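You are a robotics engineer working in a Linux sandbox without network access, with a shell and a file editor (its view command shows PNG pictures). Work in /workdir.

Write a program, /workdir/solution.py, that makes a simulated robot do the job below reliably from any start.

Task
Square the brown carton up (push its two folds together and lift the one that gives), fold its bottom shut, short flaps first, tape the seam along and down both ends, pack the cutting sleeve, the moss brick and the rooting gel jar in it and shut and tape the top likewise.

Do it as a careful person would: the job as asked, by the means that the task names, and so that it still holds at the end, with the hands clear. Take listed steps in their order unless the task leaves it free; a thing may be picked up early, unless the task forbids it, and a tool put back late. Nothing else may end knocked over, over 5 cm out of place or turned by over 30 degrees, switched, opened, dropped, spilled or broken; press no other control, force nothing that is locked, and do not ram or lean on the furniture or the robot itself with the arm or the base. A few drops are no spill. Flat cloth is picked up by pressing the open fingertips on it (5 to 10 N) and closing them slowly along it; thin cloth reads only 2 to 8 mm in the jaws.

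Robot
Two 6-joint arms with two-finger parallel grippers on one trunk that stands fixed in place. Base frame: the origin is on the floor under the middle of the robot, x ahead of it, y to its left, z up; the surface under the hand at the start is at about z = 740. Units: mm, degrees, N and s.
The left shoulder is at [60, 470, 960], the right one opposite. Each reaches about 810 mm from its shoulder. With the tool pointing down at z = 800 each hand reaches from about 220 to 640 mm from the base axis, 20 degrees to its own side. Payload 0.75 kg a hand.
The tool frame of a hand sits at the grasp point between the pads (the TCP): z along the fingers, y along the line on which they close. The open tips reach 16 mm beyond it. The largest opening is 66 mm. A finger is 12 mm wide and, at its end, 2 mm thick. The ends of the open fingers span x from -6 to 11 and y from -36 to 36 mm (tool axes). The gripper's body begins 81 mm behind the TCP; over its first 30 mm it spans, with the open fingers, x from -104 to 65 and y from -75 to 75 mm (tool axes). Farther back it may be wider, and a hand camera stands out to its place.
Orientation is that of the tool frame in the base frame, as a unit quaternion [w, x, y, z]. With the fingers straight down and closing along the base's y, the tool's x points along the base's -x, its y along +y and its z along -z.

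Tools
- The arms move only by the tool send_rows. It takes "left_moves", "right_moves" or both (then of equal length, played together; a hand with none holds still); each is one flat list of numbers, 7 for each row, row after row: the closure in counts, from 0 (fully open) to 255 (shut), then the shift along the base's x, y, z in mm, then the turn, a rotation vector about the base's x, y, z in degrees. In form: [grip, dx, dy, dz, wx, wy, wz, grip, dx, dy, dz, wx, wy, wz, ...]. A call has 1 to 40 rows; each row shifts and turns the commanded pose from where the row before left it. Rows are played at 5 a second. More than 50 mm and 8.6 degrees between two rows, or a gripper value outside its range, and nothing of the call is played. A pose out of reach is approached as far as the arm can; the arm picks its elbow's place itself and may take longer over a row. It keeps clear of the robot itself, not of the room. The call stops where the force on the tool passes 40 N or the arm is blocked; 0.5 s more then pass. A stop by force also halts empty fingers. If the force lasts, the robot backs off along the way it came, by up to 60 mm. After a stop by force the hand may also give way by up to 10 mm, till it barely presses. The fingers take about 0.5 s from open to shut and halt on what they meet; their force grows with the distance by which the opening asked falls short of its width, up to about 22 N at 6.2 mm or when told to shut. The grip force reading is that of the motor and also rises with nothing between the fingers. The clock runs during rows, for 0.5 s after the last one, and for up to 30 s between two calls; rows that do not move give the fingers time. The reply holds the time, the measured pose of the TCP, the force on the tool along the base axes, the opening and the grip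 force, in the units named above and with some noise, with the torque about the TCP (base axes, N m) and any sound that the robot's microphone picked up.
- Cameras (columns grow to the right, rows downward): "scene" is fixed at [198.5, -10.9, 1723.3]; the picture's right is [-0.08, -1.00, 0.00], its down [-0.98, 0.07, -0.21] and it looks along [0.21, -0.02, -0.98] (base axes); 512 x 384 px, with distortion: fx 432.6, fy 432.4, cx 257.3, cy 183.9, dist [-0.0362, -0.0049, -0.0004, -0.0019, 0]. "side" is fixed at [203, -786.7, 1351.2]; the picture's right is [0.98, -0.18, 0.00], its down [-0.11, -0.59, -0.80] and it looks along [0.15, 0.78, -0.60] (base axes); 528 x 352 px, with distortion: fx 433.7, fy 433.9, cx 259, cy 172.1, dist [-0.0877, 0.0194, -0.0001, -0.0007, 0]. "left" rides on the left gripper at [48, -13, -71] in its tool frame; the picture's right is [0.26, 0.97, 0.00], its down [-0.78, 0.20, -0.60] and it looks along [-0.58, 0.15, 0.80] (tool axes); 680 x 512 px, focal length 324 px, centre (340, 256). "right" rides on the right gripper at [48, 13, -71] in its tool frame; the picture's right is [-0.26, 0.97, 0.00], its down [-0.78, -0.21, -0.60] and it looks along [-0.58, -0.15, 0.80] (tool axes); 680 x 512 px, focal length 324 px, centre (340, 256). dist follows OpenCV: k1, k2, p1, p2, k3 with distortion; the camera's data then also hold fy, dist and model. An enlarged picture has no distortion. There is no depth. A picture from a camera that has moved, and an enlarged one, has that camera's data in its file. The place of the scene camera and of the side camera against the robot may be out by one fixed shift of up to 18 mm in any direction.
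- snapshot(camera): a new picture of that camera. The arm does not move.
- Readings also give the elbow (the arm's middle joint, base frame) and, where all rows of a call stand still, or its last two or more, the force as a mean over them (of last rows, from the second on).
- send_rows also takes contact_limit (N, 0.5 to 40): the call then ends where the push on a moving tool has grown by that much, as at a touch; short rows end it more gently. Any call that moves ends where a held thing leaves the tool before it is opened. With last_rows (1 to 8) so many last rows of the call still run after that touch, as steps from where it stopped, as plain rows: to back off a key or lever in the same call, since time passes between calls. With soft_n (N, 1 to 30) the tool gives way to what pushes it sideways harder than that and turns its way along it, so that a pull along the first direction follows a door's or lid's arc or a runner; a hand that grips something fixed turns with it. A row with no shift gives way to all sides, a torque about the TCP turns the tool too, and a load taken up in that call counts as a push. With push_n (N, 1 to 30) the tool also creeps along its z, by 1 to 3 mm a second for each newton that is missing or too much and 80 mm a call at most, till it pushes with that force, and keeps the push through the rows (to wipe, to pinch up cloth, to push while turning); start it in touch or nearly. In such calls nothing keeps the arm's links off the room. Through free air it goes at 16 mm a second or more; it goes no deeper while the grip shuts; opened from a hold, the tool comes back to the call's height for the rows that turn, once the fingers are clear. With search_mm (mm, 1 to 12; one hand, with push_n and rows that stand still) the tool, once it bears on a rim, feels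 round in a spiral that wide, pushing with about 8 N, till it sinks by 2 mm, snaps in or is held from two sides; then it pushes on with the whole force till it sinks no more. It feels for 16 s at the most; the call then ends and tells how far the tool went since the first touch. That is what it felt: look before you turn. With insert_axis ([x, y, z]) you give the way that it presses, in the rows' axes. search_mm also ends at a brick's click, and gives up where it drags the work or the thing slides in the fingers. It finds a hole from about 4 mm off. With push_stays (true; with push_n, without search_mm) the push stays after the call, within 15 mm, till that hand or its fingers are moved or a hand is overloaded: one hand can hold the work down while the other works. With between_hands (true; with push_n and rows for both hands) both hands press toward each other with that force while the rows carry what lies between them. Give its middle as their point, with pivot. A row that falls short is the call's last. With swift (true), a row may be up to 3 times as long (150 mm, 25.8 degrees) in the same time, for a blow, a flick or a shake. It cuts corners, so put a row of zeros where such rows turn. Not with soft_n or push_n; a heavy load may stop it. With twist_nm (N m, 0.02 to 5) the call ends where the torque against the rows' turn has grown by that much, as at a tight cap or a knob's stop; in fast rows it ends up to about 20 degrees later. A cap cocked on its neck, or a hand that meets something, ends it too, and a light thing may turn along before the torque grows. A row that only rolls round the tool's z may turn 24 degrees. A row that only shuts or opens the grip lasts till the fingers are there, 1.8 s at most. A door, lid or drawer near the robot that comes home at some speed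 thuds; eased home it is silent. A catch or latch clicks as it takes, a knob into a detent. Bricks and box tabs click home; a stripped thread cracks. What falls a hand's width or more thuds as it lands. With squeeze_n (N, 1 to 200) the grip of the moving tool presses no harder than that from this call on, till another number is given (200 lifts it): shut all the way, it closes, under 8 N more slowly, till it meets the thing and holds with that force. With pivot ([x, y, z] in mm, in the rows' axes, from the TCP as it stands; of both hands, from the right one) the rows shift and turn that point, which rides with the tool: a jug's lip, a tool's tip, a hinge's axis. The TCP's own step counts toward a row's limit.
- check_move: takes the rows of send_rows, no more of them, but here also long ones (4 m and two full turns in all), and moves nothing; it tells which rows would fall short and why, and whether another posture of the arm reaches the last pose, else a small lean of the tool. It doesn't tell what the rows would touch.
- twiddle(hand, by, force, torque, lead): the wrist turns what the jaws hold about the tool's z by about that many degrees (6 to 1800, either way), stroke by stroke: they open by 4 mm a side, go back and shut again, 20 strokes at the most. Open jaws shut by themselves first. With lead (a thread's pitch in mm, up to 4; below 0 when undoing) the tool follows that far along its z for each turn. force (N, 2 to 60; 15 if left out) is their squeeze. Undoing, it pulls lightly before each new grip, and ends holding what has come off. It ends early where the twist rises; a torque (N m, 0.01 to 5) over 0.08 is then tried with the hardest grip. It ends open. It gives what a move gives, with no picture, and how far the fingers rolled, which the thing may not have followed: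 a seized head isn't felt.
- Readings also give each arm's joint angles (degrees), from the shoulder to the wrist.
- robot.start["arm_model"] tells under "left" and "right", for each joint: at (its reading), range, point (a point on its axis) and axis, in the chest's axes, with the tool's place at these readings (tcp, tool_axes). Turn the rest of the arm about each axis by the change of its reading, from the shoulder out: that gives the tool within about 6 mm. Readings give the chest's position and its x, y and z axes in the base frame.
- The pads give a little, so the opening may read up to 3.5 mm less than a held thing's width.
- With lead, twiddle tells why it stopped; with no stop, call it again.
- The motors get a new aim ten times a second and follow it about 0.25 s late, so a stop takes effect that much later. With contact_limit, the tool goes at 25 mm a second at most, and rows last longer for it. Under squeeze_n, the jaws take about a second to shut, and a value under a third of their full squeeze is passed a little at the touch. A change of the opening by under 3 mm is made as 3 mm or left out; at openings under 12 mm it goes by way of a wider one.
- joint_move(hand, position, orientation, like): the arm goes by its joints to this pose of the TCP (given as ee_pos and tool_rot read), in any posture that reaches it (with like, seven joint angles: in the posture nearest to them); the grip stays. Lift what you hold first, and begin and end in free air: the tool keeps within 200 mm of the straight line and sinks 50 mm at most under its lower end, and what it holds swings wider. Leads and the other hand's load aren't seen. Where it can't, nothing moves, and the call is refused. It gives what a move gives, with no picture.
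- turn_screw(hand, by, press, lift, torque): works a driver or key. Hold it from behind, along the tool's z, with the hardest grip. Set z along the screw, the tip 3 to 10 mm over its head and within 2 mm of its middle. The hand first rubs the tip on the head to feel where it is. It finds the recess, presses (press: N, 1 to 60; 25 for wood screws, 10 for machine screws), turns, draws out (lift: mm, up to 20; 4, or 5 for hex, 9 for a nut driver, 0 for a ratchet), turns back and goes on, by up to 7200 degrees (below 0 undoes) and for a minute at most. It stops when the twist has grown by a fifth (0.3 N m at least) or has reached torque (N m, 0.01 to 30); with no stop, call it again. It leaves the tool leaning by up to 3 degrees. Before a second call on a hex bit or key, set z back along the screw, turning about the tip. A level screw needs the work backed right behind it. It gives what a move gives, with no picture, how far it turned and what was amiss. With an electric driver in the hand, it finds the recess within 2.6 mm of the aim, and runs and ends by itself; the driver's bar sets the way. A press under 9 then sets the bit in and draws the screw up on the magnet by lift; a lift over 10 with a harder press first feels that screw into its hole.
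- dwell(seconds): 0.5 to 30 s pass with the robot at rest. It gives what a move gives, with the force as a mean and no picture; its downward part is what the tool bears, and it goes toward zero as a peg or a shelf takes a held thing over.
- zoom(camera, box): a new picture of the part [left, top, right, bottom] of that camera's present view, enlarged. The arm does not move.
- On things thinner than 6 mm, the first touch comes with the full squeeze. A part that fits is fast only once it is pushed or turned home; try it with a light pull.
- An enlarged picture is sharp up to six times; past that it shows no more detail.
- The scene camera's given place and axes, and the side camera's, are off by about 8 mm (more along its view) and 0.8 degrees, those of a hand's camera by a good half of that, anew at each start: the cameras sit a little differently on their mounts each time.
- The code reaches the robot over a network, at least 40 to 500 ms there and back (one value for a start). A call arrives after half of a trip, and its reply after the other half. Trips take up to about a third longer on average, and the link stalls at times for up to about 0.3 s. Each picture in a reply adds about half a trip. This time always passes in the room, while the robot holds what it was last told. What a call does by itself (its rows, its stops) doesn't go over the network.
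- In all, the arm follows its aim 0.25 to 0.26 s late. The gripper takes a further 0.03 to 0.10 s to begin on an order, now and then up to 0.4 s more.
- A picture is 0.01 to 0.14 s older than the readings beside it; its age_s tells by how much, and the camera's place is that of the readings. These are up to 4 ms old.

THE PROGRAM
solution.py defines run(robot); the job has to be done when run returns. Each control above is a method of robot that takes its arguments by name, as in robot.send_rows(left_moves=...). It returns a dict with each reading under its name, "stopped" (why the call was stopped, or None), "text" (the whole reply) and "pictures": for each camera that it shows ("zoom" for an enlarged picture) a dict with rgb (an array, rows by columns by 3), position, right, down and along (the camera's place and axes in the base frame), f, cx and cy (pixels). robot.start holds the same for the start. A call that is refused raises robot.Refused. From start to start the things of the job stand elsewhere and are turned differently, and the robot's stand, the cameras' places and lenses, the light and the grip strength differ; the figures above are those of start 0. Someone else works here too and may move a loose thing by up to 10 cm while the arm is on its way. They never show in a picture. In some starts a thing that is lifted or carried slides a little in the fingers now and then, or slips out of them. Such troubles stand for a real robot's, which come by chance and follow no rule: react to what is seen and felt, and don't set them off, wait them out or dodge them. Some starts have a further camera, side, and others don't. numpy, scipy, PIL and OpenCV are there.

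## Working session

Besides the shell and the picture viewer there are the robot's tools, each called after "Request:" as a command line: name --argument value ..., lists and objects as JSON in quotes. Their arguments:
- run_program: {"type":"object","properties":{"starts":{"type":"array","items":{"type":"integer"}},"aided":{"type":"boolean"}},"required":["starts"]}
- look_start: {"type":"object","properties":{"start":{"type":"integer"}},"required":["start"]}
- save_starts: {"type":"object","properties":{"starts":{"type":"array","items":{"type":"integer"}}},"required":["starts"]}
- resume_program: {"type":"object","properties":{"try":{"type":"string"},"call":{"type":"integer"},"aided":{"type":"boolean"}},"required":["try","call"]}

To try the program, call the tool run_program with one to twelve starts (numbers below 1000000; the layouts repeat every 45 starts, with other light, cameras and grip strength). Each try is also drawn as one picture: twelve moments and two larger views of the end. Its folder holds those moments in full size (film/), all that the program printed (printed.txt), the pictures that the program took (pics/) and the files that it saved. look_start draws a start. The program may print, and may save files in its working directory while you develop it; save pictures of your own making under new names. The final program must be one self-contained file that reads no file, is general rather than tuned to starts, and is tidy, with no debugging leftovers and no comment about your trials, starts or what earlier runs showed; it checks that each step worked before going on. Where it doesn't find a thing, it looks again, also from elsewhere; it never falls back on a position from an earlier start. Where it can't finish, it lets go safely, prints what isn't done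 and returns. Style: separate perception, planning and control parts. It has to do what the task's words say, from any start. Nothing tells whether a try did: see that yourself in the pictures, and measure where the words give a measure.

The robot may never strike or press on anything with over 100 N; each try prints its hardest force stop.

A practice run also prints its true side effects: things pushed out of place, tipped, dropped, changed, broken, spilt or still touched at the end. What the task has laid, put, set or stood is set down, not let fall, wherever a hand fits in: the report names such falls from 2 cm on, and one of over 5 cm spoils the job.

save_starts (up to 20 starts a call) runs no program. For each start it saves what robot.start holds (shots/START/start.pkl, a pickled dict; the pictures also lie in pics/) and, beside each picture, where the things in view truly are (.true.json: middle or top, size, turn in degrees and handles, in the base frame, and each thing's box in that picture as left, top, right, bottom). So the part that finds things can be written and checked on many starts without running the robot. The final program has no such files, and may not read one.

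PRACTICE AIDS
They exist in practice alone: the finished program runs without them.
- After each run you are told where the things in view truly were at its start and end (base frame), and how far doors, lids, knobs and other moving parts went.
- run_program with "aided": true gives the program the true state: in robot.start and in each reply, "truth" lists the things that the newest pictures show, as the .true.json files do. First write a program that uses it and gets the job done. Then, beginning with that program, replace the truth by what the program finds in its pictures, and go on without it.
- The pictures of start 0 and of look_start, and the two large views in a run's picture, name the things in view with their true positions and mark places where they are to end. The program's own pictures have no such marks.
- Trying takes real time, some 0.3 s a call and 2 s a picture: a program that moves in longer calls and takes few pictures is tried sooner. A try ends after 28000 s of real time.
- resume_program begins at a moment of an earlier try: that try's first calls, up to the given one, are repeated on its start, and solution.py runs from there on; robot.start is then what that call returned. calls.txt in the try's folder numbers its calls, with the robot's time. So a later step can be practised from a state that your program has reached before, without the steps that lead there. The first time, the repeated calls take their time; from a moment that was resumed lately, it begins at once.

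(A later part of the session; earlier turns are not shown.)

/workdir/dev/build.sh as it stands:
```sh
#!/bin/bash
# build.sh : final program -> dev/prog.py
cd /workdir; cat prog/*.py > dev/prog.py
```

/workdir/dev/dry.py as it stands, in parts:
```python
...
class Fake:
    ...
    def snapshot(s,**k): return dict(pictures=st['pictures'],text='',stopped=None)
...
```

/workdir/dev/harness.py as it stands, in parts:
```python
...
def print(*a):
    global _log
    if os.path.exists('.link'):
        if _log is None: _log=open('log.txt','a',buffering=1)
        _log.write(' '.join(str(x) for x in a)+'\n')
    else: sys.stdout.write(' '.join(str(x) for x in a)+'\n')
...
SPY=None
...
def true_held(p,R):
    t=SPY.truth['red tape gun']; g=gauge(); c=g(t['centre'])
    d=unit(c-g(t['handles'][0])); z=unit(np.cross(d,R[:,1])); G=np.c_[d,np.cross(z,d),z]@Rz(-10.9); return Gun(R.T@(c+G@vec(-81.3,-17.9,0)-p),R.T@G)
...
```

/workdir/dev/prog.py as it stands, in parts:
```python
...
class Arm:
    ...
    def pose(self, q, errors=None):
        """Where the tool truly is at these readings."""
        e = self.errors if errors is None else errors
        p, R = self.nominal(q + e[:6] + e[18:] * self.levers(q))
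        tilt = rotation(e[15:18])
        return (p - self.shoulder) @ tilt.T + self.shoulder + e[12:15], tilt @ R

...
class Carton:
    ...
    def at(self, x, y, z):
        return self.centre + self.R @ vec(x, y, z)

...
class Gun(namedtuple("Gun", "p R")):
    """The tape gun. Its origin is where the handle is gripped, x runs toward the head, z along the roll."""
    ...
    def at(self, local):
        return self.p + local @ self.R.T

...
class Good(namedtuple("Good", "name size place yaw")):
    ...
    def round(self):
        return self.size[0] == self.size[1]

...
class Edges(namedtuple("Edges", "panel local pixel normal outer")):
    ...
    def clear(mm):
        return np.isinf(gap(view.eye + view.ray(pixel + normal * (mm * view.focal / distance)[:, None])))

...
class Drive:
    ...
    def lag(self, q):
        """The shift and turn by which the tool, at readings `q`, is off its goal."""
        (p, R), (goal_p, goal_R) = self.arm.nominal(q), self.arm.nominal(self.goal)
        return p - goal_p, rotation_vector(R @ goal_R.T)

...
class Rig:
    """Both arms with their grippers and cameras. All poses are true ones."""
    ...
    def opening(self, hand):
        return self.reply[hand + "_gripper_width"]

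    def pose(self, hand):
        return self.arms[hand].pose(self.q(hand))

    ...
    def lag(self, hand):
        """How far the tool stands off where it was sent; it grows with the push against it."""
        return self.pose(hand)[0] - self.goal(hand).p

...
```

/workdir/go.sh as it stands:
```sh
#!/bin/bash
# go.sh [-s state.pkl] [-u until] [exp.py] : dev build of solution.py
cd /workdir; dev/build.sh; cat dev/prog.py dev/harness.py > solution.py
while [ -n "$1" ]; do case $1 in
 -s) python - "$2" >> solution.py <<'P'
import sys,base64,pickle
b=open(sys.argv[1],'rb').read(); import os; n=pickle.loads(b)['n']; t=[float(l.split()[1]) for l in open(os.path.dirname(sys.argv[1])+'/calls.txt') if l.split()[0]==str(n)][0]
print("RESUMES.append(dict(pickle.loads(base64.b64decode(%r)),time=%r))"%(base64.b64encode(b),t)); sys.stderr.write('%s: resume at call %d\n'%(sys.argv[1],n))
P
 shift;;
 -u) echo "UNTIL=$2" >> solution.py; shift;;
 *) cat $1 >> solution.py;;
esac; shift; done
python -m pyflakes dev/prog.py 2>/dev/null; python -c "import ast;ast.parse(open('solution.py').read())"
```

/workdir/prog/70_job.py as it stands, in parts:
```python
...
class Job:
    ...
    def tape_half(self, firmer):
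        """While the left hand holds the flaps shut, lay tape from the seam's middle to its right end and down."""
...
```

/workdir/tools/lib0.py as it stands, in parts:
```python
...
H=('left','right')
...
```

Request:
run_program --starts '[71,53,45,46,47,48,50,51]' --aided true

```text
start 71: the program ran to its end; ended at 2178 s after 880 calls; force stops 0; side effects: none; picture: runs/107_start71/film.png
truly, at the start (base frame, mm): brown carton middle [359.0, -230.0, 742.0], turned -78.0 degrees; cutting sleeve middle [510.0, 0.0, 759.0], turned -79.0 degrees; brown carton inside top [315.0, -239.0, 818.0], turned -78.0 degrees; moss brick middle [407.0, -28.0, 756.0], turned -111.0 degrees; rooting gel jar middle [325.0, 9.0, 760.0], turned -86.0 degrees; brown carton back wall middle [389.0, -376.0, 751.0], turned to 178.0 degrees (shut 90.0, open 0.0); brown carton right wall middle [396.0, -411.0, 744.0], turned to 2.0 degrees (shut 90.0, open 0.0); brown carton back bottom flap middle [302.0, -394.0, 751.0], turned to 0.0 degrees (shut 90.0, open 0.0); brown carton right bottom flap middle [313.0, -428.0, 744.0], turned to -0.0 degrees (shut 90.0, open 0.0); brown carton back top flap middle [476.0, -358.0, 751.0], turned to 0.0 degrees (shut 90.0, open 0.0); brown carton right top flap middle [480.0, -393.0, 744.0], turned to -0.0 degrees (shut 90.0, open 0.0); brown carton left wall middle [351.0, -195.0, 748.0], turned to 2.0 degrees (shut 90.0, open 0.0); brown carton left top flap middle [434.0, -178.0, 748.0], turned to 0.0 degrees (shut 90.0, open 0.0); brown carton front bottom flap middle [272.0, -248.0, 742.0], turned to 0.0 degrees (shut 90.0, open 0.0); brown carton left bottom flap middle [268.0, -213.0, 748.0], turned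 to 0.0 degrees (shut 90.0, open 0.0); red tape gun middle [403.0, -665.0, 769.0], turned -16.0 degrees
truly, at the end (base frame, mm): brown carton middle [452.0, -32.0, 792.0], turned -91.0 degrees; cutting sleeve middle [379.0, -30.0, 763.0], turned -1.0 degrees; brown carton inside top [375.0, -31.0, 748.0], turned -91.0 degrees; moss brick middle [398.0, -34.0, 798.0], turned 179.0 degrees; rooting gel jar middle [329.0, -33.0, 801.0], turned -140.0 degrees; red tape gun middle [409.0, -669.0, 769.0], turned -17.0 degrees; brown carton right top flap middle [373.0, -107.0, 837.0], turned to 92.8 degrees (shut 90.0, open 0.0); brown carton right wall middle [374.0, -145.0, 792.0], turned to 88.1 degrees (shut 90.0, open 0.0)
truly, parts that move: brown carton back wall turns from 90 (shut) to 0 (open) degrees: 178 at the start, 45 to 178 on the way, 91.9 at the end; brown carton right wall turns from 90 (shut) to 0 (open) degrees: 2 at the start, 2 to 135 on the way, 88.1 at the end; brown carton back bottom flap turns from 90 (shut) to 0 (open) degrees: 0 at the start, -1.4 to 90.7 on the way, 90 at the end; brown carton right bottom flap turns from 90 (shut) to 0 (open) degrees: -0 at the start, -0 to 163 on the way, 93.1 at the end; brown carton back top flap turns from 90 (shut) to 0 (open) degrees: 0 at the start, -1.4 to 90.4 on the way, 90.4 at the end; brown carton right top flap turns from 90 (shut) to 0 (open) degrees: -0 at the start, -0 to 159.5 on the way, 92.8 at the end; brown carton left wall turns from 90 (shut) to 0 (open) degrees: 2 at the start, 2 to 135 on the way, 88.1 at the end; brown carton left top flap turns from 90 (shut) to 0 (open) degrees: 0 at the start, 0 to 154.3 on the way, 91 at the end

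start 53: the program ran to its end; ended at 2179 s after 861 calls; force stops 0; side effects: none; picture: runs/107_start53/film.png
truly, at the start (base frame, mm): brown carton middle [412.0, -129.0, 742.0], turned -116.0 degrees; cutting sleeve middle [552.0, 91.0, 759.0], turned -73.0 degrees; brown carton inside top [372.0, -109.0, 818.0], turned -116.0 degrees; moss brick middle [448.0, 62.0, 756.0], turned -91.0 degrees; rooting gel jar middle [376.0, 86.0, 760.0], turned -72.0 degrees; brown carton back top flap middle [428.0, -302.0, 751.0], turned to 0.0 degrees (shut 90.0, open 0.0); brown carton back wall middle [347.0, -264.0, 751.0], turned to 178.0 degrees (shut 90.0, open 0.0); brown carton right top flap middle [409.0, -332.0, 744.0], turned to -0.0 degrees (shut 90.0, open 0.0); brown carton right wall middle [332.0, -296.0, 744.0], turned to 2.0 degrees (shut 90.0, open 0.0); brown carton front top flap middle [492.0, -167.0, 742.0], turned to 0.0 degrees (shut 90.0, open 0.0); brown carton left bottom flap middle [351.0, -60.0, 748.0], turned to 0.0 degrees (shut 90.0, open 0.0); brown carton left top flap middle [504.0, -134.0, 748.0], turned to 0.0 degrees (shut 90.0, open 0.0); brown carton back bottom flap middle [267.0, -225.0, 751.0], turned to 0.0 degrees (shut 90.0, open 0.0); brown carton left wall middle [427.0, -97.0, 748.0], turned to 2.0 degrees (shut 90.0, open 0.0); brown carton right bottom flap middle [256.0, -259.0, 744.0], turned to -0.0 degrees (shut 90.0, open 0.0); brown carton front bottom flap middle [332.0, -90.0, 742.0], turned to 0.0 degrees (shut 90.0, open 0.0)
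truly, at the end (base frame, mm): brown carton middle [447.0, -31.0, 792.0], turned -89.0 degrees; cutting sleeve middle [374.0, -33.0, 763.0], turned 2.0 degrees; brown carton inside top [370.0, -33.0, 748.0], turned -89.0 degrees; moss brick middle [396.0, -34.0, 798.0], turned -179.0 degrees; rooting gel jar middle [319.0, -32.0, 801.0], turned -153.0 degrees; red tape gun middle [433.0, -638.0, 769.0], turned 2.0 degrees; brown carton right top flap middle [372.0, -106.0, 835.0], turned to 95.7 degrees (shut 90.0, open 0.0); brown carton right wall middle [372.0, -144.0, 792.0], turned to 90.4 degrees (shut 90.0, open 0.0)
truly, parts that move: brown carton back top flap turns from 90 (shut) to 0 (open) degrees: 0 at the start, -0.8 to 90.6 on the way, 90.6 at the end; brown carton back wall turns from 90 (shut) to 0 (open) degrees: 178 at the start, 45 to 178 on the way, 89.6 at the end; brown carton right top flap turns from 90 (shut) to 0 (open) degrees: -0 at the start, -0 to 161.5 on the way, 95.7 at the end; brown carton right wall turns from 90 (shut) to 0 (open) degrees: 2 at the start, 2 to 135 on the way, 90.4 at the end; brown carton front top flap turns from 90 (shut) to 0 (open) degrees: 0 at the start, -1 to 90.7 on the way, 90.6 at the end; brown carton left bottom flap turns from 90 (shut) to 0 (open) degrees: 0 at the start, 0 to 157.2 on the way, 89.7 at the end; brown carton left top flap turns from 90 (shut) to 0 (open) degrees: 0 at the start, 0 to 160.1 on the way, 95 at the end; brown carton back bottom flap turns from 90 (shut) to 0 (open) degrees: 0 at the start, -1.4 to 90.8 on the way, 90 at the end

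start 45: the program ran to its end; ended at 2514 s after 949 calls; force stops 0; side effects: none; picture: runs/107_start45/film.png
truly, at the start (base frame, mm): brown carton middle [382.0, -121.0, 742.0], turned -109.0 degrees; cutting sleeve middle [512.0, 123.0, 759.0], turned -100.0 degrees; brown carton inside top [340.0, -106.0, 818.0], turned -109.0 degrees; moss brick middle [394.0, 121.0, 756.0], turned -95.0 degrees; rooting gel jar middle [319.0, 129.0, 760.0], turned -95.0 degrees; brown carton left bottom flap middle [313.0, -60.0, 748.0], turned to 0.0 degrees (shut 90.0, open 0.0); brown carton front bottom flap middle [298.0, -92.0, 742.0], turned to 0.0 degrees (shut 90.0, open 0.0); brown carton left wall middle [393.0, -87.0, 748.0], turned to 2.0 degrees (shut 90.0, open 0.0); brown carton back bottom flap middle [250.0, -234.0, 751.0], turned to 0.0 degrees (shut 90.0, open 0.0); brown carton back wall middle [334.0, -263.0, 751.0], turned to 178.0 degrees (shut 90.0, open 0.0); brown carton left top flap middle [474.0, -114.0, 748.0], turned to 0.0 degrees (shut 90.0, open 0.0); brown carton right wall middle [323.0, -296.0, 744.0], turned to 2.0 degrees (shut 90.0, open 0.0); brown carton front top flap middle [466.0, -149.0, 742.0], turned to 0.0 degrees (shut 90.0, open 0.0); brown carton back top flap middle [419.0, -291.0, 751.0], turned to 0.0 degrees (shut 90.0, open 0.0); brown carton right top flap middle [404.0, -323.0, 744.0], turned to -0.0 degrees (shut 90.0, open 0.0); carton leaflet middle [704.0, 69.0, 873.0], turned -83.0 degrees
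truly, at the end (base frame, mm): brown carton middle [455.0, -27.0, 792.0], turned -88.0 degrees; cutting sleeve middle [383.0, -33.0, 763.0], turned 3.0 degrees; brown carton inside top [378.0, -30.0, 748.0], turned -88.0 degrees; rooting gel jar middle [335.0, -36.0, 802.0], turned -146.0 degrees; red tape gun middle [435.0, -592.0, 769.0], turned -1.0 degrees; brown carton right top flap middle [381.0, -104.0, 834.0], turned to 97.1 degrees (shut 90.0, open 0.0); brown carton right wall middle [383.0, -142.0, 792.0], turned to 89.8 degrees (shut 90.0, open 0.0)
truly, parts that move: brown carton left bottom flap turns from 90 (shut) to 0 (open) degrees: 0 at the start, 0 to 163.1 on the way, 92.5 at the end; brown carton front bottom flap turns from 90 (shut) to 0 (open) degrees: 0 at the start, 0 to 90.7 on the way, 90.1 at the end; brown carton left wall turns from 90 (shut) to 0 (open) degrees: 2 at the start, 2 to 135 on the way, 89.8 at the end; brown carton back bottom flap turns from 90 (shut) to 0 (open) degrees: 0 at the start, 0 to 90.8 on the way, 90.1 at the end; brown carton back wall turns from 90 (shut) to 0 (open) degrees: 178 at the start, 45 to 178 on the way, 90.2 at the end; brown carton left top flap turns from 90 (shut) to 0 (open) degrees: 0 at the start, 0 to 161.4 on the way, 96.5 at the end; brown carton right wall turns from 90 (shut) to 0 (open) degrees: 2 at the start, 2 to 135 on the way, 89.8 at the end; brown carton front top flap turns from 90 (shut) to 0 (open) degrees: 0 at the start, -0.6 to 90.8 on the way, 90.7 at the end

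start 46: the program ran to its end; ended at 2238 s after 859 calls; force stops 0; side effects: none; picture: runs/107_start46/film.png
truly, at the start (base frame, mm): brown carton middle [456.0, -34.0, 742.0], turned -83.0 degrees; cutting sleeve middle [550.0, 180.0, 759.0], turned -79.0 degrees; brown carton inside top [412.0, -40.0, 818.0], turned -83.0 degrees; moss brick middle [453.0, 156.0, 756.0], turned -78.0 degrees; rooting gel jar middle [372.0, 176.0, 760.0], turned -78.0 degrees; brown carton back bottom flap middle [387.0, -194.0, 751.0], turned to 0.0 degrees (shut 90.0, open 0.0); brown carton front bottom flap middle [368.0, -46.0, 742.0], turned to 0.0 degrees (shut 90.0, open 0.0); brown carton left bottom flap middle [368.0, -10.0, 748.0], turned to 0.0 degrees (shut 90.0, open 0.0); brown carton right bottom flap middle [395.0, -229.0, 744.0], turned to -0.0 degrees (shut 90.0, open 0.0); brown carton left wall middle [452.0, 0.0, 748.0], turned to 2.0 degrees (shut 90.0, open 0.0); brown carton back wall middle [475.0, -183.0, 751.0], turned to 178.0 degrees (shut 90.0, open 0.0); brown carton right wall middle [480.0, -218.0, 744.0], turned to 2.0 degrees (shut 90.0, open 0.0); brown carton left top flap middle [536.0, 11.0, 748.0], turned to 0.0 degrees (shut 90.0, open 0.0); brown carton back top flap middle [563.0, -172.0, 751.0], turned to 0.0 degrees (shut 90.0, open 0.0); brown carton front top flap middle [545.0, -23.0, 742.0], turned to 0.0 degrees (shut 90.0, open 0.0); brown carton right top flap middle [564.0, -207.0, 744.0], turned to -0.0 degrees (shut 90.0, open 0.0)
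truly, at the end (base frame, mm): brown carton middle [295.0, -36.0, 792.0], turned 90.0 degrees; cutting sleeve middle [374.0, -37.0, 763.0], turned 0.0 degrees; brown carton inside top [372.0, -37.0, 748.0], turned 90.0 degrees; moss brick middle [396.0, -37.0, 798.0], turned 0.0 degrees; rooting gel jar middle [325.0, -37.0, 802.0], turned -131.0 degrees; red tape gun middle [503.0, -525.0, 769.0], turned -7.0 degrees; brown carton left top flap middle [371.0, -111.0, 833.0], turned to 98.9 degrees (shut 90.0, open 0.0); brown carton left wall middle [371.0, -149.0, 792.0], turned to 90.2 degrees (shut 90.0, open 0.0)
truly, parts that move: brown carton back bottom flap turns from 90 (shut) to 0 (open) degrees: 0 at the start, -1.4 to 90.7 on the way, 90 at the end; brown carton front bottom flap turns from 90 (shut) to 0 (open) degrees: 0 at the start, -1.5 to 90.8 on the way, 90 at the end; brown carton left bottom flap turns from 90 (shut) to 0 (open) degrees: 0 at the start, 0 to 162.3 on the way, 89.7 at the end; brown carton right bottom flap turns from 90 (shut) to 0 (open) degrees: -0 at the start, -0 to 162.9 on the way, 93.1 at the end; brown carton left wall turns from 90 (shut) to 0 (open) degrees: 2 at the start, 2 to 135 on the way, 90.2 at the end; brown carton back wall turns from 90 (shut) to 0 (open) degrees: 178 at the start, 45 to 178 on the way, 89.8 at the end; brown carton right wall turns from 90 (shut) to 0 (open) degrees: 2 at the start, 2 to 135 on the way, 90.2 at the end; brown carton left top flap turns from 90 (shut) to 0 (open) degrees: 0 at the start, 0 to 164.8 on the way, 98.9 at the end

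start 47: the program ran to its end; ended at 2214 s after 903 calls; force stops 0; side effects: none; picture: runs/107_start47/film.png
truly, at the start (base frame, mm): brown carton middle [436.0, -61.0, 742.0], turned -97.0 degrees; cutting sleeve middle [561.0, 154.0, 759.0], turned -89.0 degrees; brown carton inside top [391.0, -55.0, 818.0], turned -97.0 degrees; moss brick middle [468.0, 136.0, 756.0], turned -88.0 degrees; rooting gel jar middle [372.0, 160.0, 760.0], turned -87.0 degrees; brown carton left bottom flap middle [356.0, -15.0, 748.0], turned to 0.0 degrees (shut 90.0, open 0.0); brown carton front bottom flap middle [348.0, -50.0, 742.0], turned to 0.0 degrees (shut 90.0, open 0.0); brown carton back bottom flap middle [329.0, -199.0, 751.0], turned to 0.0 degrees (shut 90.0, open 0.0); brown carton left wall middle [440.0, -26.0, 748.0], turned to 2.0 degrees (shut 90.0, open 0.0); brown carton right bottom flap middle [328.0, -234.0, 744.0], turned to -0.0 degrees (shut 90.0, open 0.0); brown carton back wall middle [417.0, -210.0, 751.0], turned to 178.0 degrees (shut 90.0, open 0.0); brown carton right wall middle [413.0, -245.0, 744.0], turned to 2.0 degrees (shut 90.0, open 0.0); brown carton left top flap middle [524.0, -37.0, 748.0], turned to 0.0 degrees (shut 90.0, open 0.0); brown carton front top flap middle [524.0, -72.0, 742.0], turned to 0.0 degrees (shut 90.0, open 0.0); brown carton back top flap middle [505.0, -221.0, 751.0], turned to 0.0 degrees (shut 90.0, open 0.0)
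truly, at the end (base frame, mm): brown carton middle [292.0, -32.0, 792.0], turned 90.0 degrees; cutting sleeve middle [372.0, -35.0, 763.0], turned 0.0 degrees; brown carton inside top [369.0, -33.0, 748.0], turned 90.0 degrees; moss brick middle [398.0, -34.0, 798.0], turned -180.0 degrees; rooting gel jar middle [325.0, -31.0, 802.0], turned -140.0 degrees; red tape gun middle [426.0, -538.0, 769.0], turned 24.0 degrees; brown carton left top flap middle [368.0, -106.0, 835.0], turned to 96.9 degrees (shut 90.0, open 0.0); brown carton left wall middle [368.0, -144.0, 792.0], turned to 89.2 degrees (shut 90.0, open 0.0)
truly, parts that move: brown carton left bottom flap turns from 90 (shut) to 0 (open) degrees: 0 at the start, 0 to 160.2 on the way, 90.4 at the end; brown carton front bottom flap turns from 90 (shut) to 0 (open) degrees: 0 at the start, -1.5 to 90.8 on the way, 90 at the end; brown carton back bottom flap turns from 90 (shut) to 0 (open) degrees: 0 at the start, -1.5 to 90.7 on the way, 90 at the end; brown carton left wall turns from 90 (shut) to 0 (open) degrees: 2 at the start, 2 to 135 on the way, 89.2 at the end; brown carton right bottom flap turns from 90 (shut) to 0 (open) degrees: -0 at the start, -0 to 160.8 on the way, 91.1 at the end; brown carton back wall turns from 90 (shut) to 0 (open) degrees: 178 at the start, 45 to 178 on the way, 90.8 at the end; brown carton right wall turns from 90 (shut) to 0 (open) degrees: 2 at the start, 2 to 135 on the way, 89.2 at the end; brown carton left top flap turns from 90 (shut) to 0 (open) degrees: 0 at the start, 0 to 161.6 on the way, 96.9 at the end

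start 48: the program ran to its end; ended at 2024 s after 855 calls; force stops 0; side effects: none; picture: runs/107_start48/film.png
truly, at the start (base frame, mm): brown carton middle [428.0, -191.0, 742.0], turned -106.0 degrees; cutting sleeve middle [558.0, 13.0, 759.0], turned -86.0 degrees; brown carton inside top [385.0, -179.0, 818.0], turned -106.0 degrees; moss brick middle [440.0, -9.0, 756.0], turned -90.0 degrees; rooting gel jar middle [361.0, 13.0, 760.0], turned -96.0 degrees; brown carton back wall middle [386.0, -335.0, 751.0], turned to 178.0 degrees (shut 90.0, open 0.0); brown carton back bottom flap middle [301.0, -310.0, 751.0], turned to 0.0 degrees (shut 90.0, open 0.0); brown carton right wall middle [376.0, -369.0, 744.0], turned to 2.0 degrees (shut 90.0, open 0.0); brown carton front bottom flap middle [343.0, -166.0, 742.0], turned to 0.0 degrees (shut 90.0, open 0.0); brown carton left wall middle [438.0, -158.0, 748.0], turned to 2.0 degrees (shut 90.0, open 0.0); brown carton right bottom flap middle [294.0, -345.0, 744.0], turned to -0.0 degrees (shut 90.0, open 0.0); brown carton left bottom flap middle [356.0, -134.0, 748.0], turned to 0.0 degrees (shut 90.0, open 0.0); brown carton back top flap middle [471.0, -360.0, 751.0], turned to 0.0 degrees (shut 90.0, open 0.0); brown carton front top flap middle [513.0, -216.0, 742.0], turned to 0.0 degrees (shut 90.0, open 0.0); brown carton right top flap middle [457.0, -393.0, 744.0], turned to -0.0 degrees (shut 90.0, open 0.0); brown carton left top flap middle [519.0, -182.0, 748.0], turned to 0.0 degrees (shut 90.0, open 0.0)
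truly, at the end (base frame, mm): brown carton middle [292.0, -35.0, 792.0], turned 90.0 degrees; cutting sleeve middle [374.0, -37.0, 763.0], turned 0.0 degrees; brown carton inside top [369.0, -35.0, 748.0], turned 90.0 degrees; moss brick middle [396.0, -33.0, 798.0], turned -180.0 degrees; rooting gel jar middle [324.0, -36.0, 801.0], turned -149.0 degrees; brown carton left top flap middle [369.0, -108.0, 835.0], turned to 96.8 degrees (shut 90.0, open 0.0); brown carton left wall middle [369.0, -146.0, 792.0], turned to 89.3 degrees (shut 90.0, open 0.0)
truly, parts that move: brown carton back wall turns from 90 (shut) to 0 (open) degrees: 178 at the start, 45 to 178 on the way, 90.7 at the end; brown carton back bottom flap turns from 90 (shut) to 0 (open) degrees: 0 at the start, -1.4 to 90.6 on the way, 90 at the end; brown carton right wall turns from 90 (shut) to 0 (open) degrees: 2 at the start, 2 to 135 on the way, 89.3 at the end; brown carton front bottom flap turns from 90 (shut) to 0 (open) degrees: 0 at the start, -1.4 to 90.7 on the way, 90 at the end; brown carton left wall turns from 90 (shut) to 0 (open) degrees: 2 at the start, 2 to 135 on the way, 89.3 at the end; brown carton right bottom flap turns from 90 (shut) to 0 (open) degrees: -0 at the start, -0 to 160.5 on the way, 90.2 at the end; brown carton left bottom flap turns from 90 (shut) to 0 (open) degrees: 0 at the start, 0 to 161 on the way, 90.6 at the end; brown carton back top flap turns from 90 (shut) to 0 (open) degrees: 0 at the start, -0.7 to 90.8 on the way, 90.6 at the end

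start 50: the program ran to its end; ended at 2116 s after 857 calls; force stops 0; side effects: none; picture: runs/107_start50/film.png
truly, at the start (base frame, mm): brown carton middle [430.0, -195.0, 742.0], turned -90.0 degrees; cutting sleeve middle [560.0, 70.0, 759.0], turned -90.0 degrees; brown carton inside top [385.0, -195.0, 818.0], turned -90.0 degrees; moss brick middle [460.0, 70.0, 756.0], turned -90.0 degrees; rooting gel jar middle [360.0, 70.0, 760.0], turned -90.0 degrees; brown carton back bottom flap middle [341.0, -345.0, 751.0], turned to 0.0 degrees (shut 90.0, open 0.0); brown carton front bottom flap middle [341.0, -195.0, 742.0], turned to 0.0 degrees (shut 90.0, open 0.0); brown carton left bottom flap middle [345.0, -160.0, 748.0], turned to 0.0 degrees (shut 90.0, open 0.0); brown carton left wall middle [430.0, -160.0, 748.0], turned to 2.0 degrees (shut 90.0, open 0.0); brown carton back wall middle [430.0, -345.0, 751.0], turned to 178.0 degrees (shut 90.0, open 0.0); brown carton left top flap middle [515.0, -160.0, 748.0], turned to 0.0 degrees (shut 90.0, open 0.0); brown carton back top flap middle [519.0, -345.0, 751.0], turned to 0.0 degrees (shut 90.0, open 0.0); brown carton front top flap middle [519.0, -195.0, 742.0], turned to 0.0 degrees (shut 90.0, open 0.0); carton leaflet middle [760.0, 0.0, 873.0], turned -90.0 degrees
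truly, at the end (base frame, mm): brown carton middle [301.0, -36.0, 792.0], turned 90.0 degrees; cutting sleeve middle [381.0, -38.0, 763.0], turned -1.0 degrees; brown carton inside top [378.0, -36.0, 748.0], turned 90.0 degrees; moss brick middle [404.0, -35.0, 798.0], turned -180.0 degrees; rooting gel jar middle [334.0, -39.0, 802.0], turned -141.0 degrees; red tape gun middle [472.0, -612.0, 769.0], turned 0.0 degrees; brown carton left top flap middle [378.0, -111.0, 833.0], turned to 98.9 degrees (shut 90.0, open 0.0); brown carton left wall middle [378.0, -149.0, 792.0], turned to 90.7 degrees (shut 90.0, open 0.0)
truly, parts that move: brown carton back bottom flap turns from 90 (shut) to 0 (open) degrees: 0 at the start, -1.4 to 90.7 on the way, 90 at the end; brown carton front bottom flap turns from 90 (shut) to 0 (open) degrees: 0 at the start, -1.4 to 90.8 on the way, 90 at the end; brown carton left bottom flap turns from 90 (shut) to 0 (open) degrees: 0 at the start, 0 to 162.3 on the way, 93.3 at the end; brown carton left wall turns from 90 (shut) to 0 (open) degrees: 2 at the start, 2 to 135 on the way, 90.7 at the end; brown carton back wall turns from 90 (shut) to 0 (open) degrees: 178 at the start, 45 to 178 on the way, 89.3 at the end; brown carton left top flap turns from 90 (shut) to 0 (open) degrees: 0 at the start, 0 to 163.5 on the way, 98.9 at the end; brown carton back top flap turns from 90 (shut) to 0 (open) degrees: 0 at the start, -1.5 to 90.9 on the way, 90.8 at the end; brown carton front top flap turns from 90 (shut) to 0 (open) degrees: 0 at the start, -0.7 to 90.7 on the way, 90.7 at the end

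start 51: the program ran to its end; ended at 1279 s after 566 calls; force stops 0; side effects: tape gun is still touched; picture: runs/107_start51/film.png
truly, at the start (base frame, mm): brown carton middle [418.0, -122.0, 742.0], turned -89.0 degrees; cutting sleeve middle [556.0, 116.0, 759.0], turned -87.0 degrees; brown carton inside top [373.0, -123.0, 818.0], turned -89.0 degrees; moss brick middle [456.0, 181.0, 756.0], turned -109.0 degrees; rooting gel jar middle [368.0, 142.0, 760.0], turned -94.0 degrees; brown carton back bottom flap middle [332.0, -274.0, 751.0], turned to 0.0 degrees (shut 90.0, open 0.0); brown carton back wall middle [421.0, -272.0, 751.0], turned to 178.0 degrees (shut 90.0, open 0.0); brown carton front bottom flap middle [329.0, -124.0, 742.0], turned to 0.0 degrees (shut 90.0, open 0.0); brown carton right bottom flap middle [337.0, -309.0, 744.0], turned to -0.0 degrees (shut 90.0, open 0.0); brown carton right wall middle [422.0, -307.0, 744.0], turned to 2.0 degrees (shut 90.0, open 0.0); brown carton left bottom flap middle [332.0, -89.0, 748.0], turned to 0.0 degrees (shut 90.0, open 0.0); brown carton left wall middle [417.0, -87.0, 748.0], turned to 2.0 degrees (shut 90.0, open 0.0); brown carton back top flap middle [510.0, -270.0, 751.0], turned to 0.0 degrees (shut 90.0, open 0.0); brown carton right top flap middle [507.0, -305.0, 744.0], turned to -0.0 degrees (shut 90.0, open 0.0); brown carton front top flap middle [507.0, -120.0, 742.0], turned to 0.0 degrees (shut 90.0, open 0.0); brown carton left top flap middle [502.0, -85.0, 748.0], turned to 0.0 degrees (shut 90.0, open 0.0)
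truly, at the end (base frame, mm): brown carton middle [450.0, -41.0, 866.0], turned 89.0 degrees; cutting sleeve middle [561.0, 277.0, 759.0], turned -1.0 degrees; brown carton inside top [373.0, -41.0, 911.0], turned 89.0 degrees; moss brick middle [436.0, 247.0, 756.0], turned 0.0 degrees; rooting gel jar middle [358.0, 247.0, 760.0], turned -94.0 degrees; brown carton right bottom flap middle [375.0, 31.0, 909.0], turned to 96.3 degrees (shut 90.0, open 0.0); brown carton left bottom flap middle [371.0, -116.0, 911.0], turned to 93.0 degrees (shut 90.0, open 0.0); brown carton back bottom flap middle [334.0, -44.0, 917.0], turned to 90.4 degrees (shut 90.0, open 0.0); brown carton right wall middle [374.0, 69.0, 866.0], turned to 91.4 degrees (shut 90.0, open 0.0); brown carton front bottom flap middle [412.0, -41.0, 917.0], turned to 90.5 degrees (shut 90.0, open 0.0); brown carton left wall middle [372.0, -154.0, 866.0], turned to 91.4 degrees (shut 90.0, open 0.0); brown carton back wall middle [296.0, -44.0, 866.0], turned to 88.6 degrees (shut 90.0, open 0.0); red tape gun middle [256.0, -252.0, 806.0], turned 24.0 degrees; brown carton right top flap middle [374.0, 69.0, 782.0], turned to 0.0 degrees (shut 90.0, open 0.0); brown carton left top flap middle [372.0, -154.0, 782.0], turned to -0.0 degrees (shut 90.0, open 0.0); brown carton back top flap middle [297.0, -44.0, 778.0], turned to 0.9 degrees (shut 90.0, open 0.0)
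truly, parts that move: brown carton back bottom flap turns from 90 (shut) to 0 (open) degrees: 0 at the start, -1.4 to 90.6 on the way, 90.4 at the end; brown carton back wall turns from 90 (shut) to 0 (open) degrees: 178 at the start, 45 to 178 on the way, 88.6 at the end; brown carton front bottom flap turns from 90 (shut) to 0 (open) degrees: 0 at the start, -1.4 to 90.6 on the way, 90.5 at the end; brown carton right bottom flap turns from 90 (shut) to 0 (open) degrees: -0 at the start, -0 to 162.8 on the way, 96.3 at the end; brown carton right wall turns from 90 (shut) to 0 (open) degrees: 2 at the start, 2 to 135 on the way, 91.4 at the end; brown carton left bottom flap turns from 90 (shut) to 0 (open) degrees: 0 at the start, 0 to 158.3 on the way, 93 at the end; brown carton left wall turns from 90 (shut) to 0 (open) degrees: 2 at the start, 2 to 135 on the way, 91.4 at the end; brown carton back top flap turns from 90 (shut) to 0 (open) degrees: 0 at the start, 0 to 2.1 on the way, 0.9 at the end
```

```bash
cd /workdir; python tools/sum.py 107 | cut -c1-900; tail -75 runs/107_start51/log.txt | sed 's/ [a-z]*f=[-0-9]*//g' | cut -c1-170
```

```text
107_start45 {'turn': 20, 'recover': 1, 'tape_half': 5} 155:jar 0.38; 275:share 0.48; 275:ERR [ 1.2 -2. 4. -1. 0. ] [ 1.3 0.4 -1.3 4.1]; 287:MOVED; Trying to turn the carton: the carton is not where it was.; 556:share 0.48; 561:ERR [ 1.3 -1.1 4.5 -0.4 0. ] [ 3.4 -0.4 2. -0.9]; 778:share 0.5; 829:share 0.52; 870:share 0.51; 870:ERR [ 1.5 0.6 -1.5 -0.5 0. ] [-1.6 -0.5 -4. -2. ]; 883:share 0.51; 940:share 0.45; 945:ERR [-0.5 -1.2 3.8 -0.2 0. ] [ 2. -1.7 0.2 -1.3]; ## ALL DONE call 949 t 2565
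107_start46 {} 225:STOP row 29 (right hand): the held thing left the tool; 625:STOP row 29 (left hand): the held thing left the tool; ## ALL DONE call 859 t 2267
107_start47 {'tape_half': 5, 'recover': 1} 313:STOP row 7 (right hand): the held thing left the tool; 729:ERR [ 2.2 -2.3 -3.7 0.2 0. ] [-1. 0. 0.3 1. ]; 794:ERR [ 1.1 -2.1 -1.2 0.4 0. ] [-0.1 -1.4 -1.7 -4.2]; ## ALL DONE call 903 t 2273
107_start48 {'slide_flat': 2} 161:jar 0.37; 743:ERR [-0.9 -0.4 2.1 0.7 0. ] [ 0.4 -4.3 0.4 -3.8]; 757:ERR [-0.9 0.2 1.5 0.4 0. ] [ 0.5 -4.1 0.7 -3.7]; 795:ERR [-1.5 0. 3.2 0.1 0. ] [-0.1 -3.4 -0.6 -2.7]; 851:ERR [-0.1 -0. 2.7 0.9 0. ] [ 2.9 -0.5 -1.3 -5. ]; ## ALL DONE call 855 t 2133
107_start50 {} 221:STOP row 29 (right hand): the held thing left the tool; 348:ERR [-1.1 -0.3 2.2 -0.2 0. ] [ 0.4 2.4 0.2 -5.6]; 363:ERR [-1.2 -0. 1.1 -0. 0. ] [ 0.4 2.4 0.6 -5.3]; 376:ERR [-0.7 0.6 -0.7 0.5 0. ] [-2.8 2.4 0.8 -4.9]; 388:ERR [-1.5 -0.1 1.5 0.6 0. ] [ 1.5 2.4 0.1 -4.6]; 401:ERR [-1.5 -0.2 1.7 0.5 0. ] [ 0. 2.5 0.1 -4.2]; 618:STOP row 29 (right hand): the held thing left the tool; 667:ERR [-3.1 0.1 1.1 0.7 0. ] [ 0. 2.6 0.9 -0.1]; ## ALL DONE call 857 t 2227
107_start51 {'recover': 6} 208:STOP row 29 (right hand): the held thing left the tool; 429:STOP row 14 (right hand): the held thing left the tool; 429:thud; 434:OFF left q [58 2 66 2 88 1] goal [57 1 72 4 86 0]; 443:bare 48; 445:bare 48; Trying to put the tape gun back: the tape gun lies out of reach.; Trying to put the tape gun back: the tape gun lies out of reach.; Trying to put the tape gun back: the tape gun lies out of reach.; Trying to put the tape gun back: the tape gun lies out of reach.; Trying to put the tape gun back: the tape gun lies out of reach.;     raise GiveUp(f"could not {what}"); <run_path>.GiveUp: could not put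 the tape gun back
107_start53 {'slide_flat': 2} 364:ERR [ 0.1 -1.3 0.5 -0. 0. ] [ 0.3 0.6 1.2 -5.7]; 378:ERR [ 0. 0.2 1.4 -0.2 0. ] [-0.2 0.7 1.1 -5.3]; 391:ERR [ 0.9 0.7 -0.5 -0.6 0. ] [-2.7 0.7 -0.9 -5. ]; 404:ERR [-0.2 0. -0.4 -0.2 0. ] [ 1.3 0.7 0.3 -4.7]; 417:ERR [ 1. 0.4 0.8 -0.1 0. ] [-0.1 0.7 -0.2 -4.4]; 640:ERR [ 2.4 -2.2 3.8 -0.3 0. ] [ 1.3 2.9 -0.8 3.9]; 857:share 0.5; ## ALL DONE call 861 t 2276
107_start71 {} 215:ERR [ 1.4 -3.5 2.4 -0.5 0. ] [-1. 1.1 -0.6 -0.9]; 221:STOP row 29 (left hand): the held thing left the tool; 291:share 0.52; 342:share 0.44; 342:ERR [ 0. -1.8 4.6 0.1 0. ] [0.1 0.5 1.9 0.2]; 347:ERR [-0.9 -2. 4. 0.2 0. ] [1.5 0.5 0.5 0.2]; 362:ERR [-2.2 0.8 5.1 0.1 0. ] [-0.7 0.5 -0.4 0.2]; 375:ERR [-1. -1.7 1.9 0.2 0. ] [-7.5 0.6 -0.2 0.2]; 396:ERR [ 1.2 -2.5 3.9 0. 0. ] [-0.3 0.7 2.2 0.3]; 455:share 0.44; 455:ERR [ 1. -2.8 5.3 -0.6 0. ] [1.7 0.3 1.1 0.9]; 460:ERR [-1.6 -1.2 5.6 0.2 0. ] [-1.2 0.3 2. 0.9]; 475:share 0.43; 475:ERR [-1. -0.3 4.6 0.5 0. ] [-0.3 0.3 3.9 0.9]; 480:ERR [-0.4 -1.9 4.8 -0.2 0. ] [-3. 0.3 1.2 0.9]; 506:ERR [-0.6 -1.5 3.4 -0.2 0. ] [-1.5 -1.4 2.3 1.2]; 519:ERR [-1.4 -1.5 3.3 0.7 0. ] [-3.2 -1.3 0.9 1.4]; 545:ERR [-0.1 -0.6 3.4 -0.3 0. ] [-1.2 -1.4 1.7 1.6]; 571:ERR [ 0.9 -0.8 3.2 -0.6 0. ] [-1. -1. 2.2 1.7]; 604:ERR [ 1.6 -0.3 3.2 -0.8 0. ] [-1
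[348] > turn 270
[361] EST 0 [373.3 -40.1 867.  187.2  91.3] [90.4 94.8 90.4 97.2] 0.7
[361] > turn 270
[374] EST 0 [368.5 -40.1 867.7 226.2  91.4] [91.5 94.8 90.8 97.2] 0.69
[374] > turn 270
[387] EST 0 [372.  -38.9 868.5 269.7  91.5] [91.1 94.8 90.9 97.2] 0.63
[389] bare 132
[391] bare 132
[391] > tape_half 0
[392] > lift_gun
[395] gun [ 382.1 -542.1  769. ] [-17.3  -0.    0. ] 0.94 err [-0.8  1.4  0. ]
[416] held [ 4.5 -1.5 18.5] [ 43.3 -33.5 232. ] 0.93 true [ 5.5  0.2 15.4] [ 43.2 -32.6 228.9]
[422] held [ 4.5 -1.5 20.5] [ 43.3 -33.5 234. ] 0.91 true [ 6.6 -0.9 15.2] [ 44.9 -35.5 228.4]
[426] held [ 5.5 -1.5 20.3] [ 43.3 -33.5 234. ] 0.86 true [ 6.9  0.3 16. ] [ 46.7 -33.5 229. ]
[429] STOPPED stopped in row 14 (right hand): the held thing left the tool; the commanded pose is now the measured one
[429] thud
Trying to tape the seam: stopped in row 14 (right hand): the held thing left the tool; the commanded pose is now the measured one.
[429] > recover
[434] OFF left q [58.  2. 66.  2. 88.  1.] goal [57.  1. 72.  4. 86.  0.]
[441] EST 0 [372.8 -39.  866.9  89.8  91.4] [91.3 97.2 90.5 94.8] 0.57
[443] bare 48
[445] bare 48
[454] gun [ 183.9 -290.9  769. ] [21.5 -0.   0. ] 0.78 err [ -3.2   5.7 -37. ]
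[454] gun [ 208.7 -288.2  854.3] [ 24.8  30.4 -24.8] 0.96 err [6.  4.5 0.7]
[460] gun [ 322.6 -107.8  769. ] [-117.3   -0.     0. ] 0.56 err [ 45.1  61.9 -37. ]
[460] gun [ 318.4 -129.4  726.1] [-121.1  -28.2   15. ] 0.72 err [ 41.2  52.4 -37.4]
Trying to put the tape gun back: the tape gun lies out of reach.
[460] > recover
[469] EST 0 [372.5 -39.3 866.9  89.8  91.5] [89.9 97.2 91.1 94.8] 0.64
[478] gun [ 181.6 -286.3  769. ] [20. -0.  0.] 0.78 err [ -4.3   8.5 -37. ]
[478] gun [ 208.4 -286.6  857.3] [ 23.9  31.  -26.3] 0.96 err [5.8 4.8 2.6]
[484] gun [ 318.3 -105.4  769. ] [-115.5   -0.     0. ] 0.55 err [ 43.3  63.6 -37. ]
[484] gun [ 318.4 -127.1  723.8] [-120.3  -27.6   15. ] 0.72 err [ 42.   54.  -40.4]
Trying to put the tape gun back: the tape gun lies out of reach.
[484] > recover
[493] EST 0 [372.8 -39.2 867.   89.8  91.4] [89.6 97.2 88.6 94.8] 0.58
[502] gun [ 181.1 -287.7  769. ] [20.6 -0.   0. ] 0.8 err [ -5.2   7.8 -37. ]
[502] gun [ 205.3 -288.4  847.3] [ 24.5  28.  -26.3] 0.99 err [ 4.5  4.6 -3.8]
[508] gun [ 353.9 -121.4  769. ] [-136.4   -0.     0. ] 0.58 err [ 50.2  59.7 -37. ]
[508] gun [ 320.2 -129.5  723.5] [-121.4  -29.4   13.5] 0.73 err [ 42.1  52.9 -38.9]
Trying to put the tape gun back: the tape gun lies out of reach.
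[508] > recover
[517] EST 0 [373.4 -39.  867.1  89.9  91.5] [91.5 97.2 91.2 94.8] 0.58
[526] gun [ 182.3 -291.9  769. ] [21.5 -0.   0. ] 0.82 err [ -5.8   4.7 -37. ]
[526] gun [ 211.7 -291.5  856. ] [ 26.   31.  -22.5] 0.93 err [6.8 2.5 2.3]
[532] gun [ 328.5 -108.1  769. ] [-120.3   -0.     0. ] 0.56 err [ 45.8  62.7 -37. ]
[532] gun [ 318.7 -128.4  725.1] [-120.7  -28.8   12. ] 0.72 err [ 41.2  53.1 -38.5]
Trying to put the tape gun back: the tape gun lies out of reach.
[532] > recover
[541] EST 0 [372.5 -39.4 867.9  89.8  91.4] [88.4 97.2 89.1 94.8] 0.64
[550] gun [ 184.9 -292.6  769. ] [21.8 -0.   0. ] 0.79 err [ -3.3   4.4 -37. ]
[550] gun [ 205.5 -292.5  845. ] [ 25.7  26.5 -26.3] 0.97 err [ 3.8  2.1 -4.3]
[556] gun [ 323.3 -108.2  769. ] [-117.9   -0.     0. ] 0.54 err [ 43.9  61.7 -37. ]
[556] gun [ 319.5 -129.8  725.2] [-121.2  -28.8   13.5] 0.72 err [ 41.4  52.1 -38. ]
Trying to put the tape gun back: the tape gun lies out of reach.
[556] > recover
[565] EST 0 [373.2 -39.4 867.7  89.7  91.5] [89.3 97.2 87.4 94.8] 0.57
## FAILED
recent call last):
  File "solution.py", line 2635, in run
    getattr(job,name)()
  File "solution.py", line 2455, in tape
    self.tape_right_half()
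  File "solution.py", line 2448, in tape_right_half
    self.attempt("tape the seam", act, lambda: self.carton.upper[::2].min() > 80 and not self.scene.bare_half("right"), 6)
  File "solution.py", line 2081, in attempt
    act()
  File "solution.py", line 2444, in act
    self.rescue_gun()
  File "solution.py", line 2420, in rescue_gun
    self.attempt("put the tape gun back", act, lambda: not self.gun_astray, 5)
  File "solution.py", line 2085, in attempt
    raise GiveUp(f"could not {what}")
<run_path>.GiveUp: could not put the tape gun back
[566] error | TRUE carton[450, -41, 866] y89 t90 sleeve[561, 277, 759] y-1 t0 brick[436, 247, 756] y0 t0 gun[256, -252, 806] y24 t32 jar[358, 247, 760] y-94 t0
```

View /workdir/runs/107_start51/film.png

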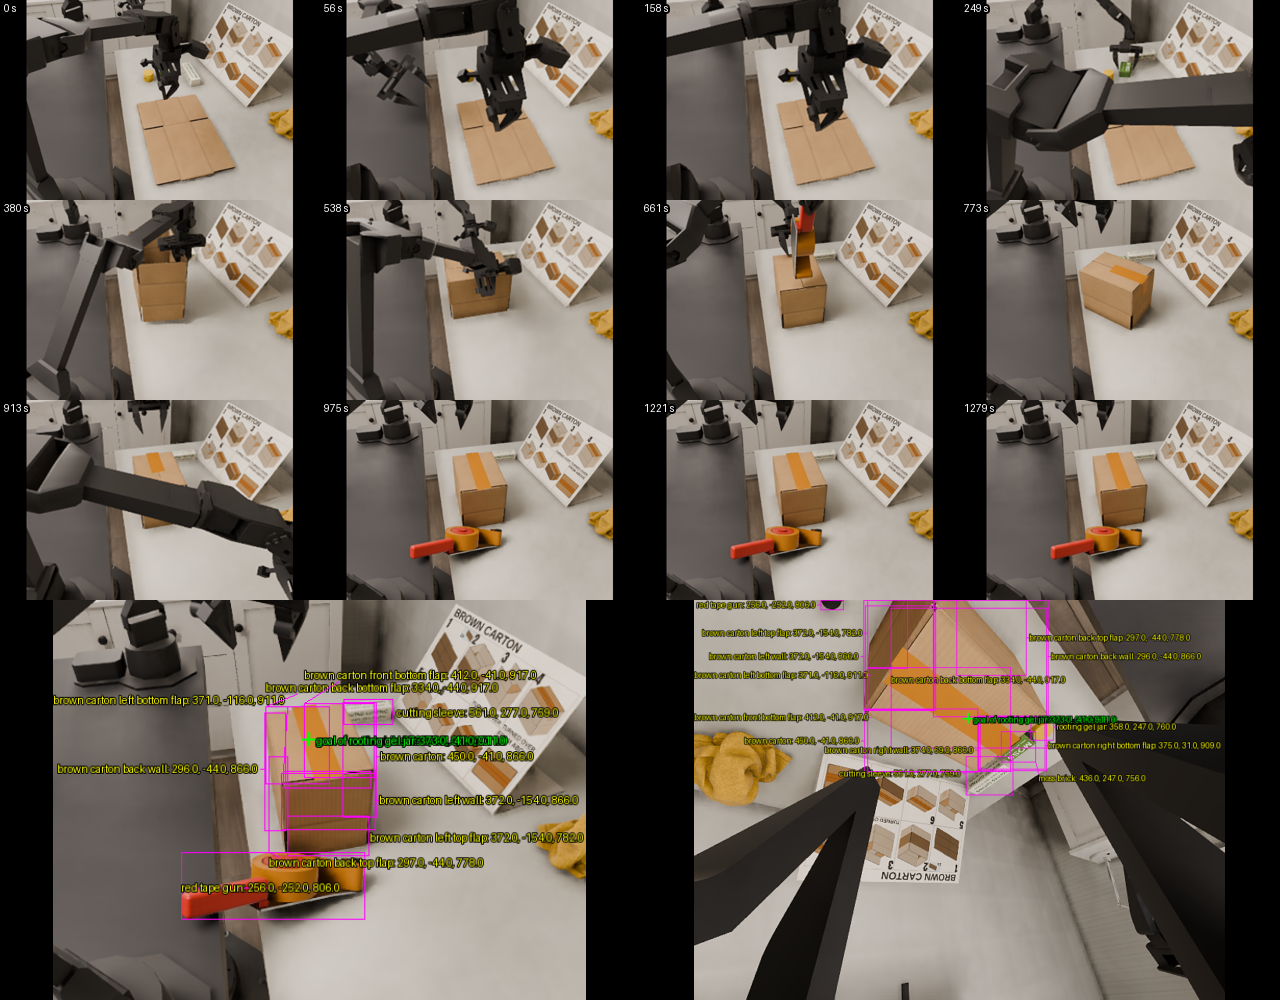

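```bash
cd /workdir && ls runs/107_start51 | grep -v "^k_\|^st_" ; sed -n '395,431p' runs/107_start51/calls.txt | cut -c1-260; ls runs/107_start51/film
```

```text
calls.txt
film
film.png
log.txt
pics
printed.txt
solution.py
395 886.6 s snapshot
396 888.5 s send_rows
397 889.3 s send_rows
398 890.1 s send_rows
399 890.9 s send_rows
400 892.1 s send_rows
401 893.0 s send_rows
402 898.3 s send_rows
403 903.1 s send_rows
404 904.5 s send_rows
405 905.7 s send_rows
406 910.1 s send_rows
407 910.9 s send_rows
408 911.7 s send_rows
409 912.5 s send_rows
410 912.6 s snapshot
411 917.6 s send_rows
412 922.2 s send_rows
413 923.0 s send_rows
414 923.8 s send_rows
415 923.9 s snapshot
416 924.1 s snapshot
417 925.8 s send_rows
418 926.7 s send_rows
419 927.5 s send_rows
420 928.4 s send_rows
421 928.5 s snapshot
422 928.8 s snapshot
423 930.7 s send_rows
424 931.7 s send_rows
425 931.8 s snapshot
426 932.0 s snapshot
427 940.7 s send_rows
428 949.4 s send_rows
429 953.1 s send_rows
430 955.1 s send_rows
431 957.5 s send_rows
00_0s.png
01_56s.png
02_158s.png
03_249s.png
04_380s.png
05_538s.png
06_661s.png
07_773s.png
08_913s.png
09_975s.png
10_1221s.png
11_1279s.png
```

```bash
cd /workdir && cat > exp/grip_watch.py <<'E'
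_play=Rig.play
def _p(self,tracks,*a,**k):
    t=tracks.get('right',[])
    if 'right' in self.laden and len(t)>100:
        for i in range(0,len(t),8):
            _play(self,{'right':t[i:i+8]}); SPY.snapshot(camera='scene'); p,R=self.pose('right'); H=true_held(p,R)
            print(i+8,'lean',round(float(np.degrees(np.arccos(-R[2,2])))),'w',self.opening('right'),'gf',self.reply['right_grip_force'],'F',np.round(self.reply['right_wrist_force']),'lag',self.lag('right'),'held',H.p,H.at(Gun.ROLLER),'tilt',SPY.truth['red tape gun']['tilt'],','.join(sorted(set(self.heard)))); self.heard.clear()
    else: _play(self,tracks,*a,**k)
Rig.play=_p
def experiment(job):
    job.tape_half(0); print('## END')
E
ls runs/107_start51/st_c3*; ./go.sh -s runs/107_start51/st_c387.pkl exp/grip_watch.py
```

```text
runs/107_start51/st_c333.pkl
runs/107_start51/st_c348.pkl
runs/107_start51/st_c361.pkl
runs/107_start51/st_c374.pkl
runs/107_start51/st_c387.pklruns/107_start51/st_c387.pkl: resume at call 387
```

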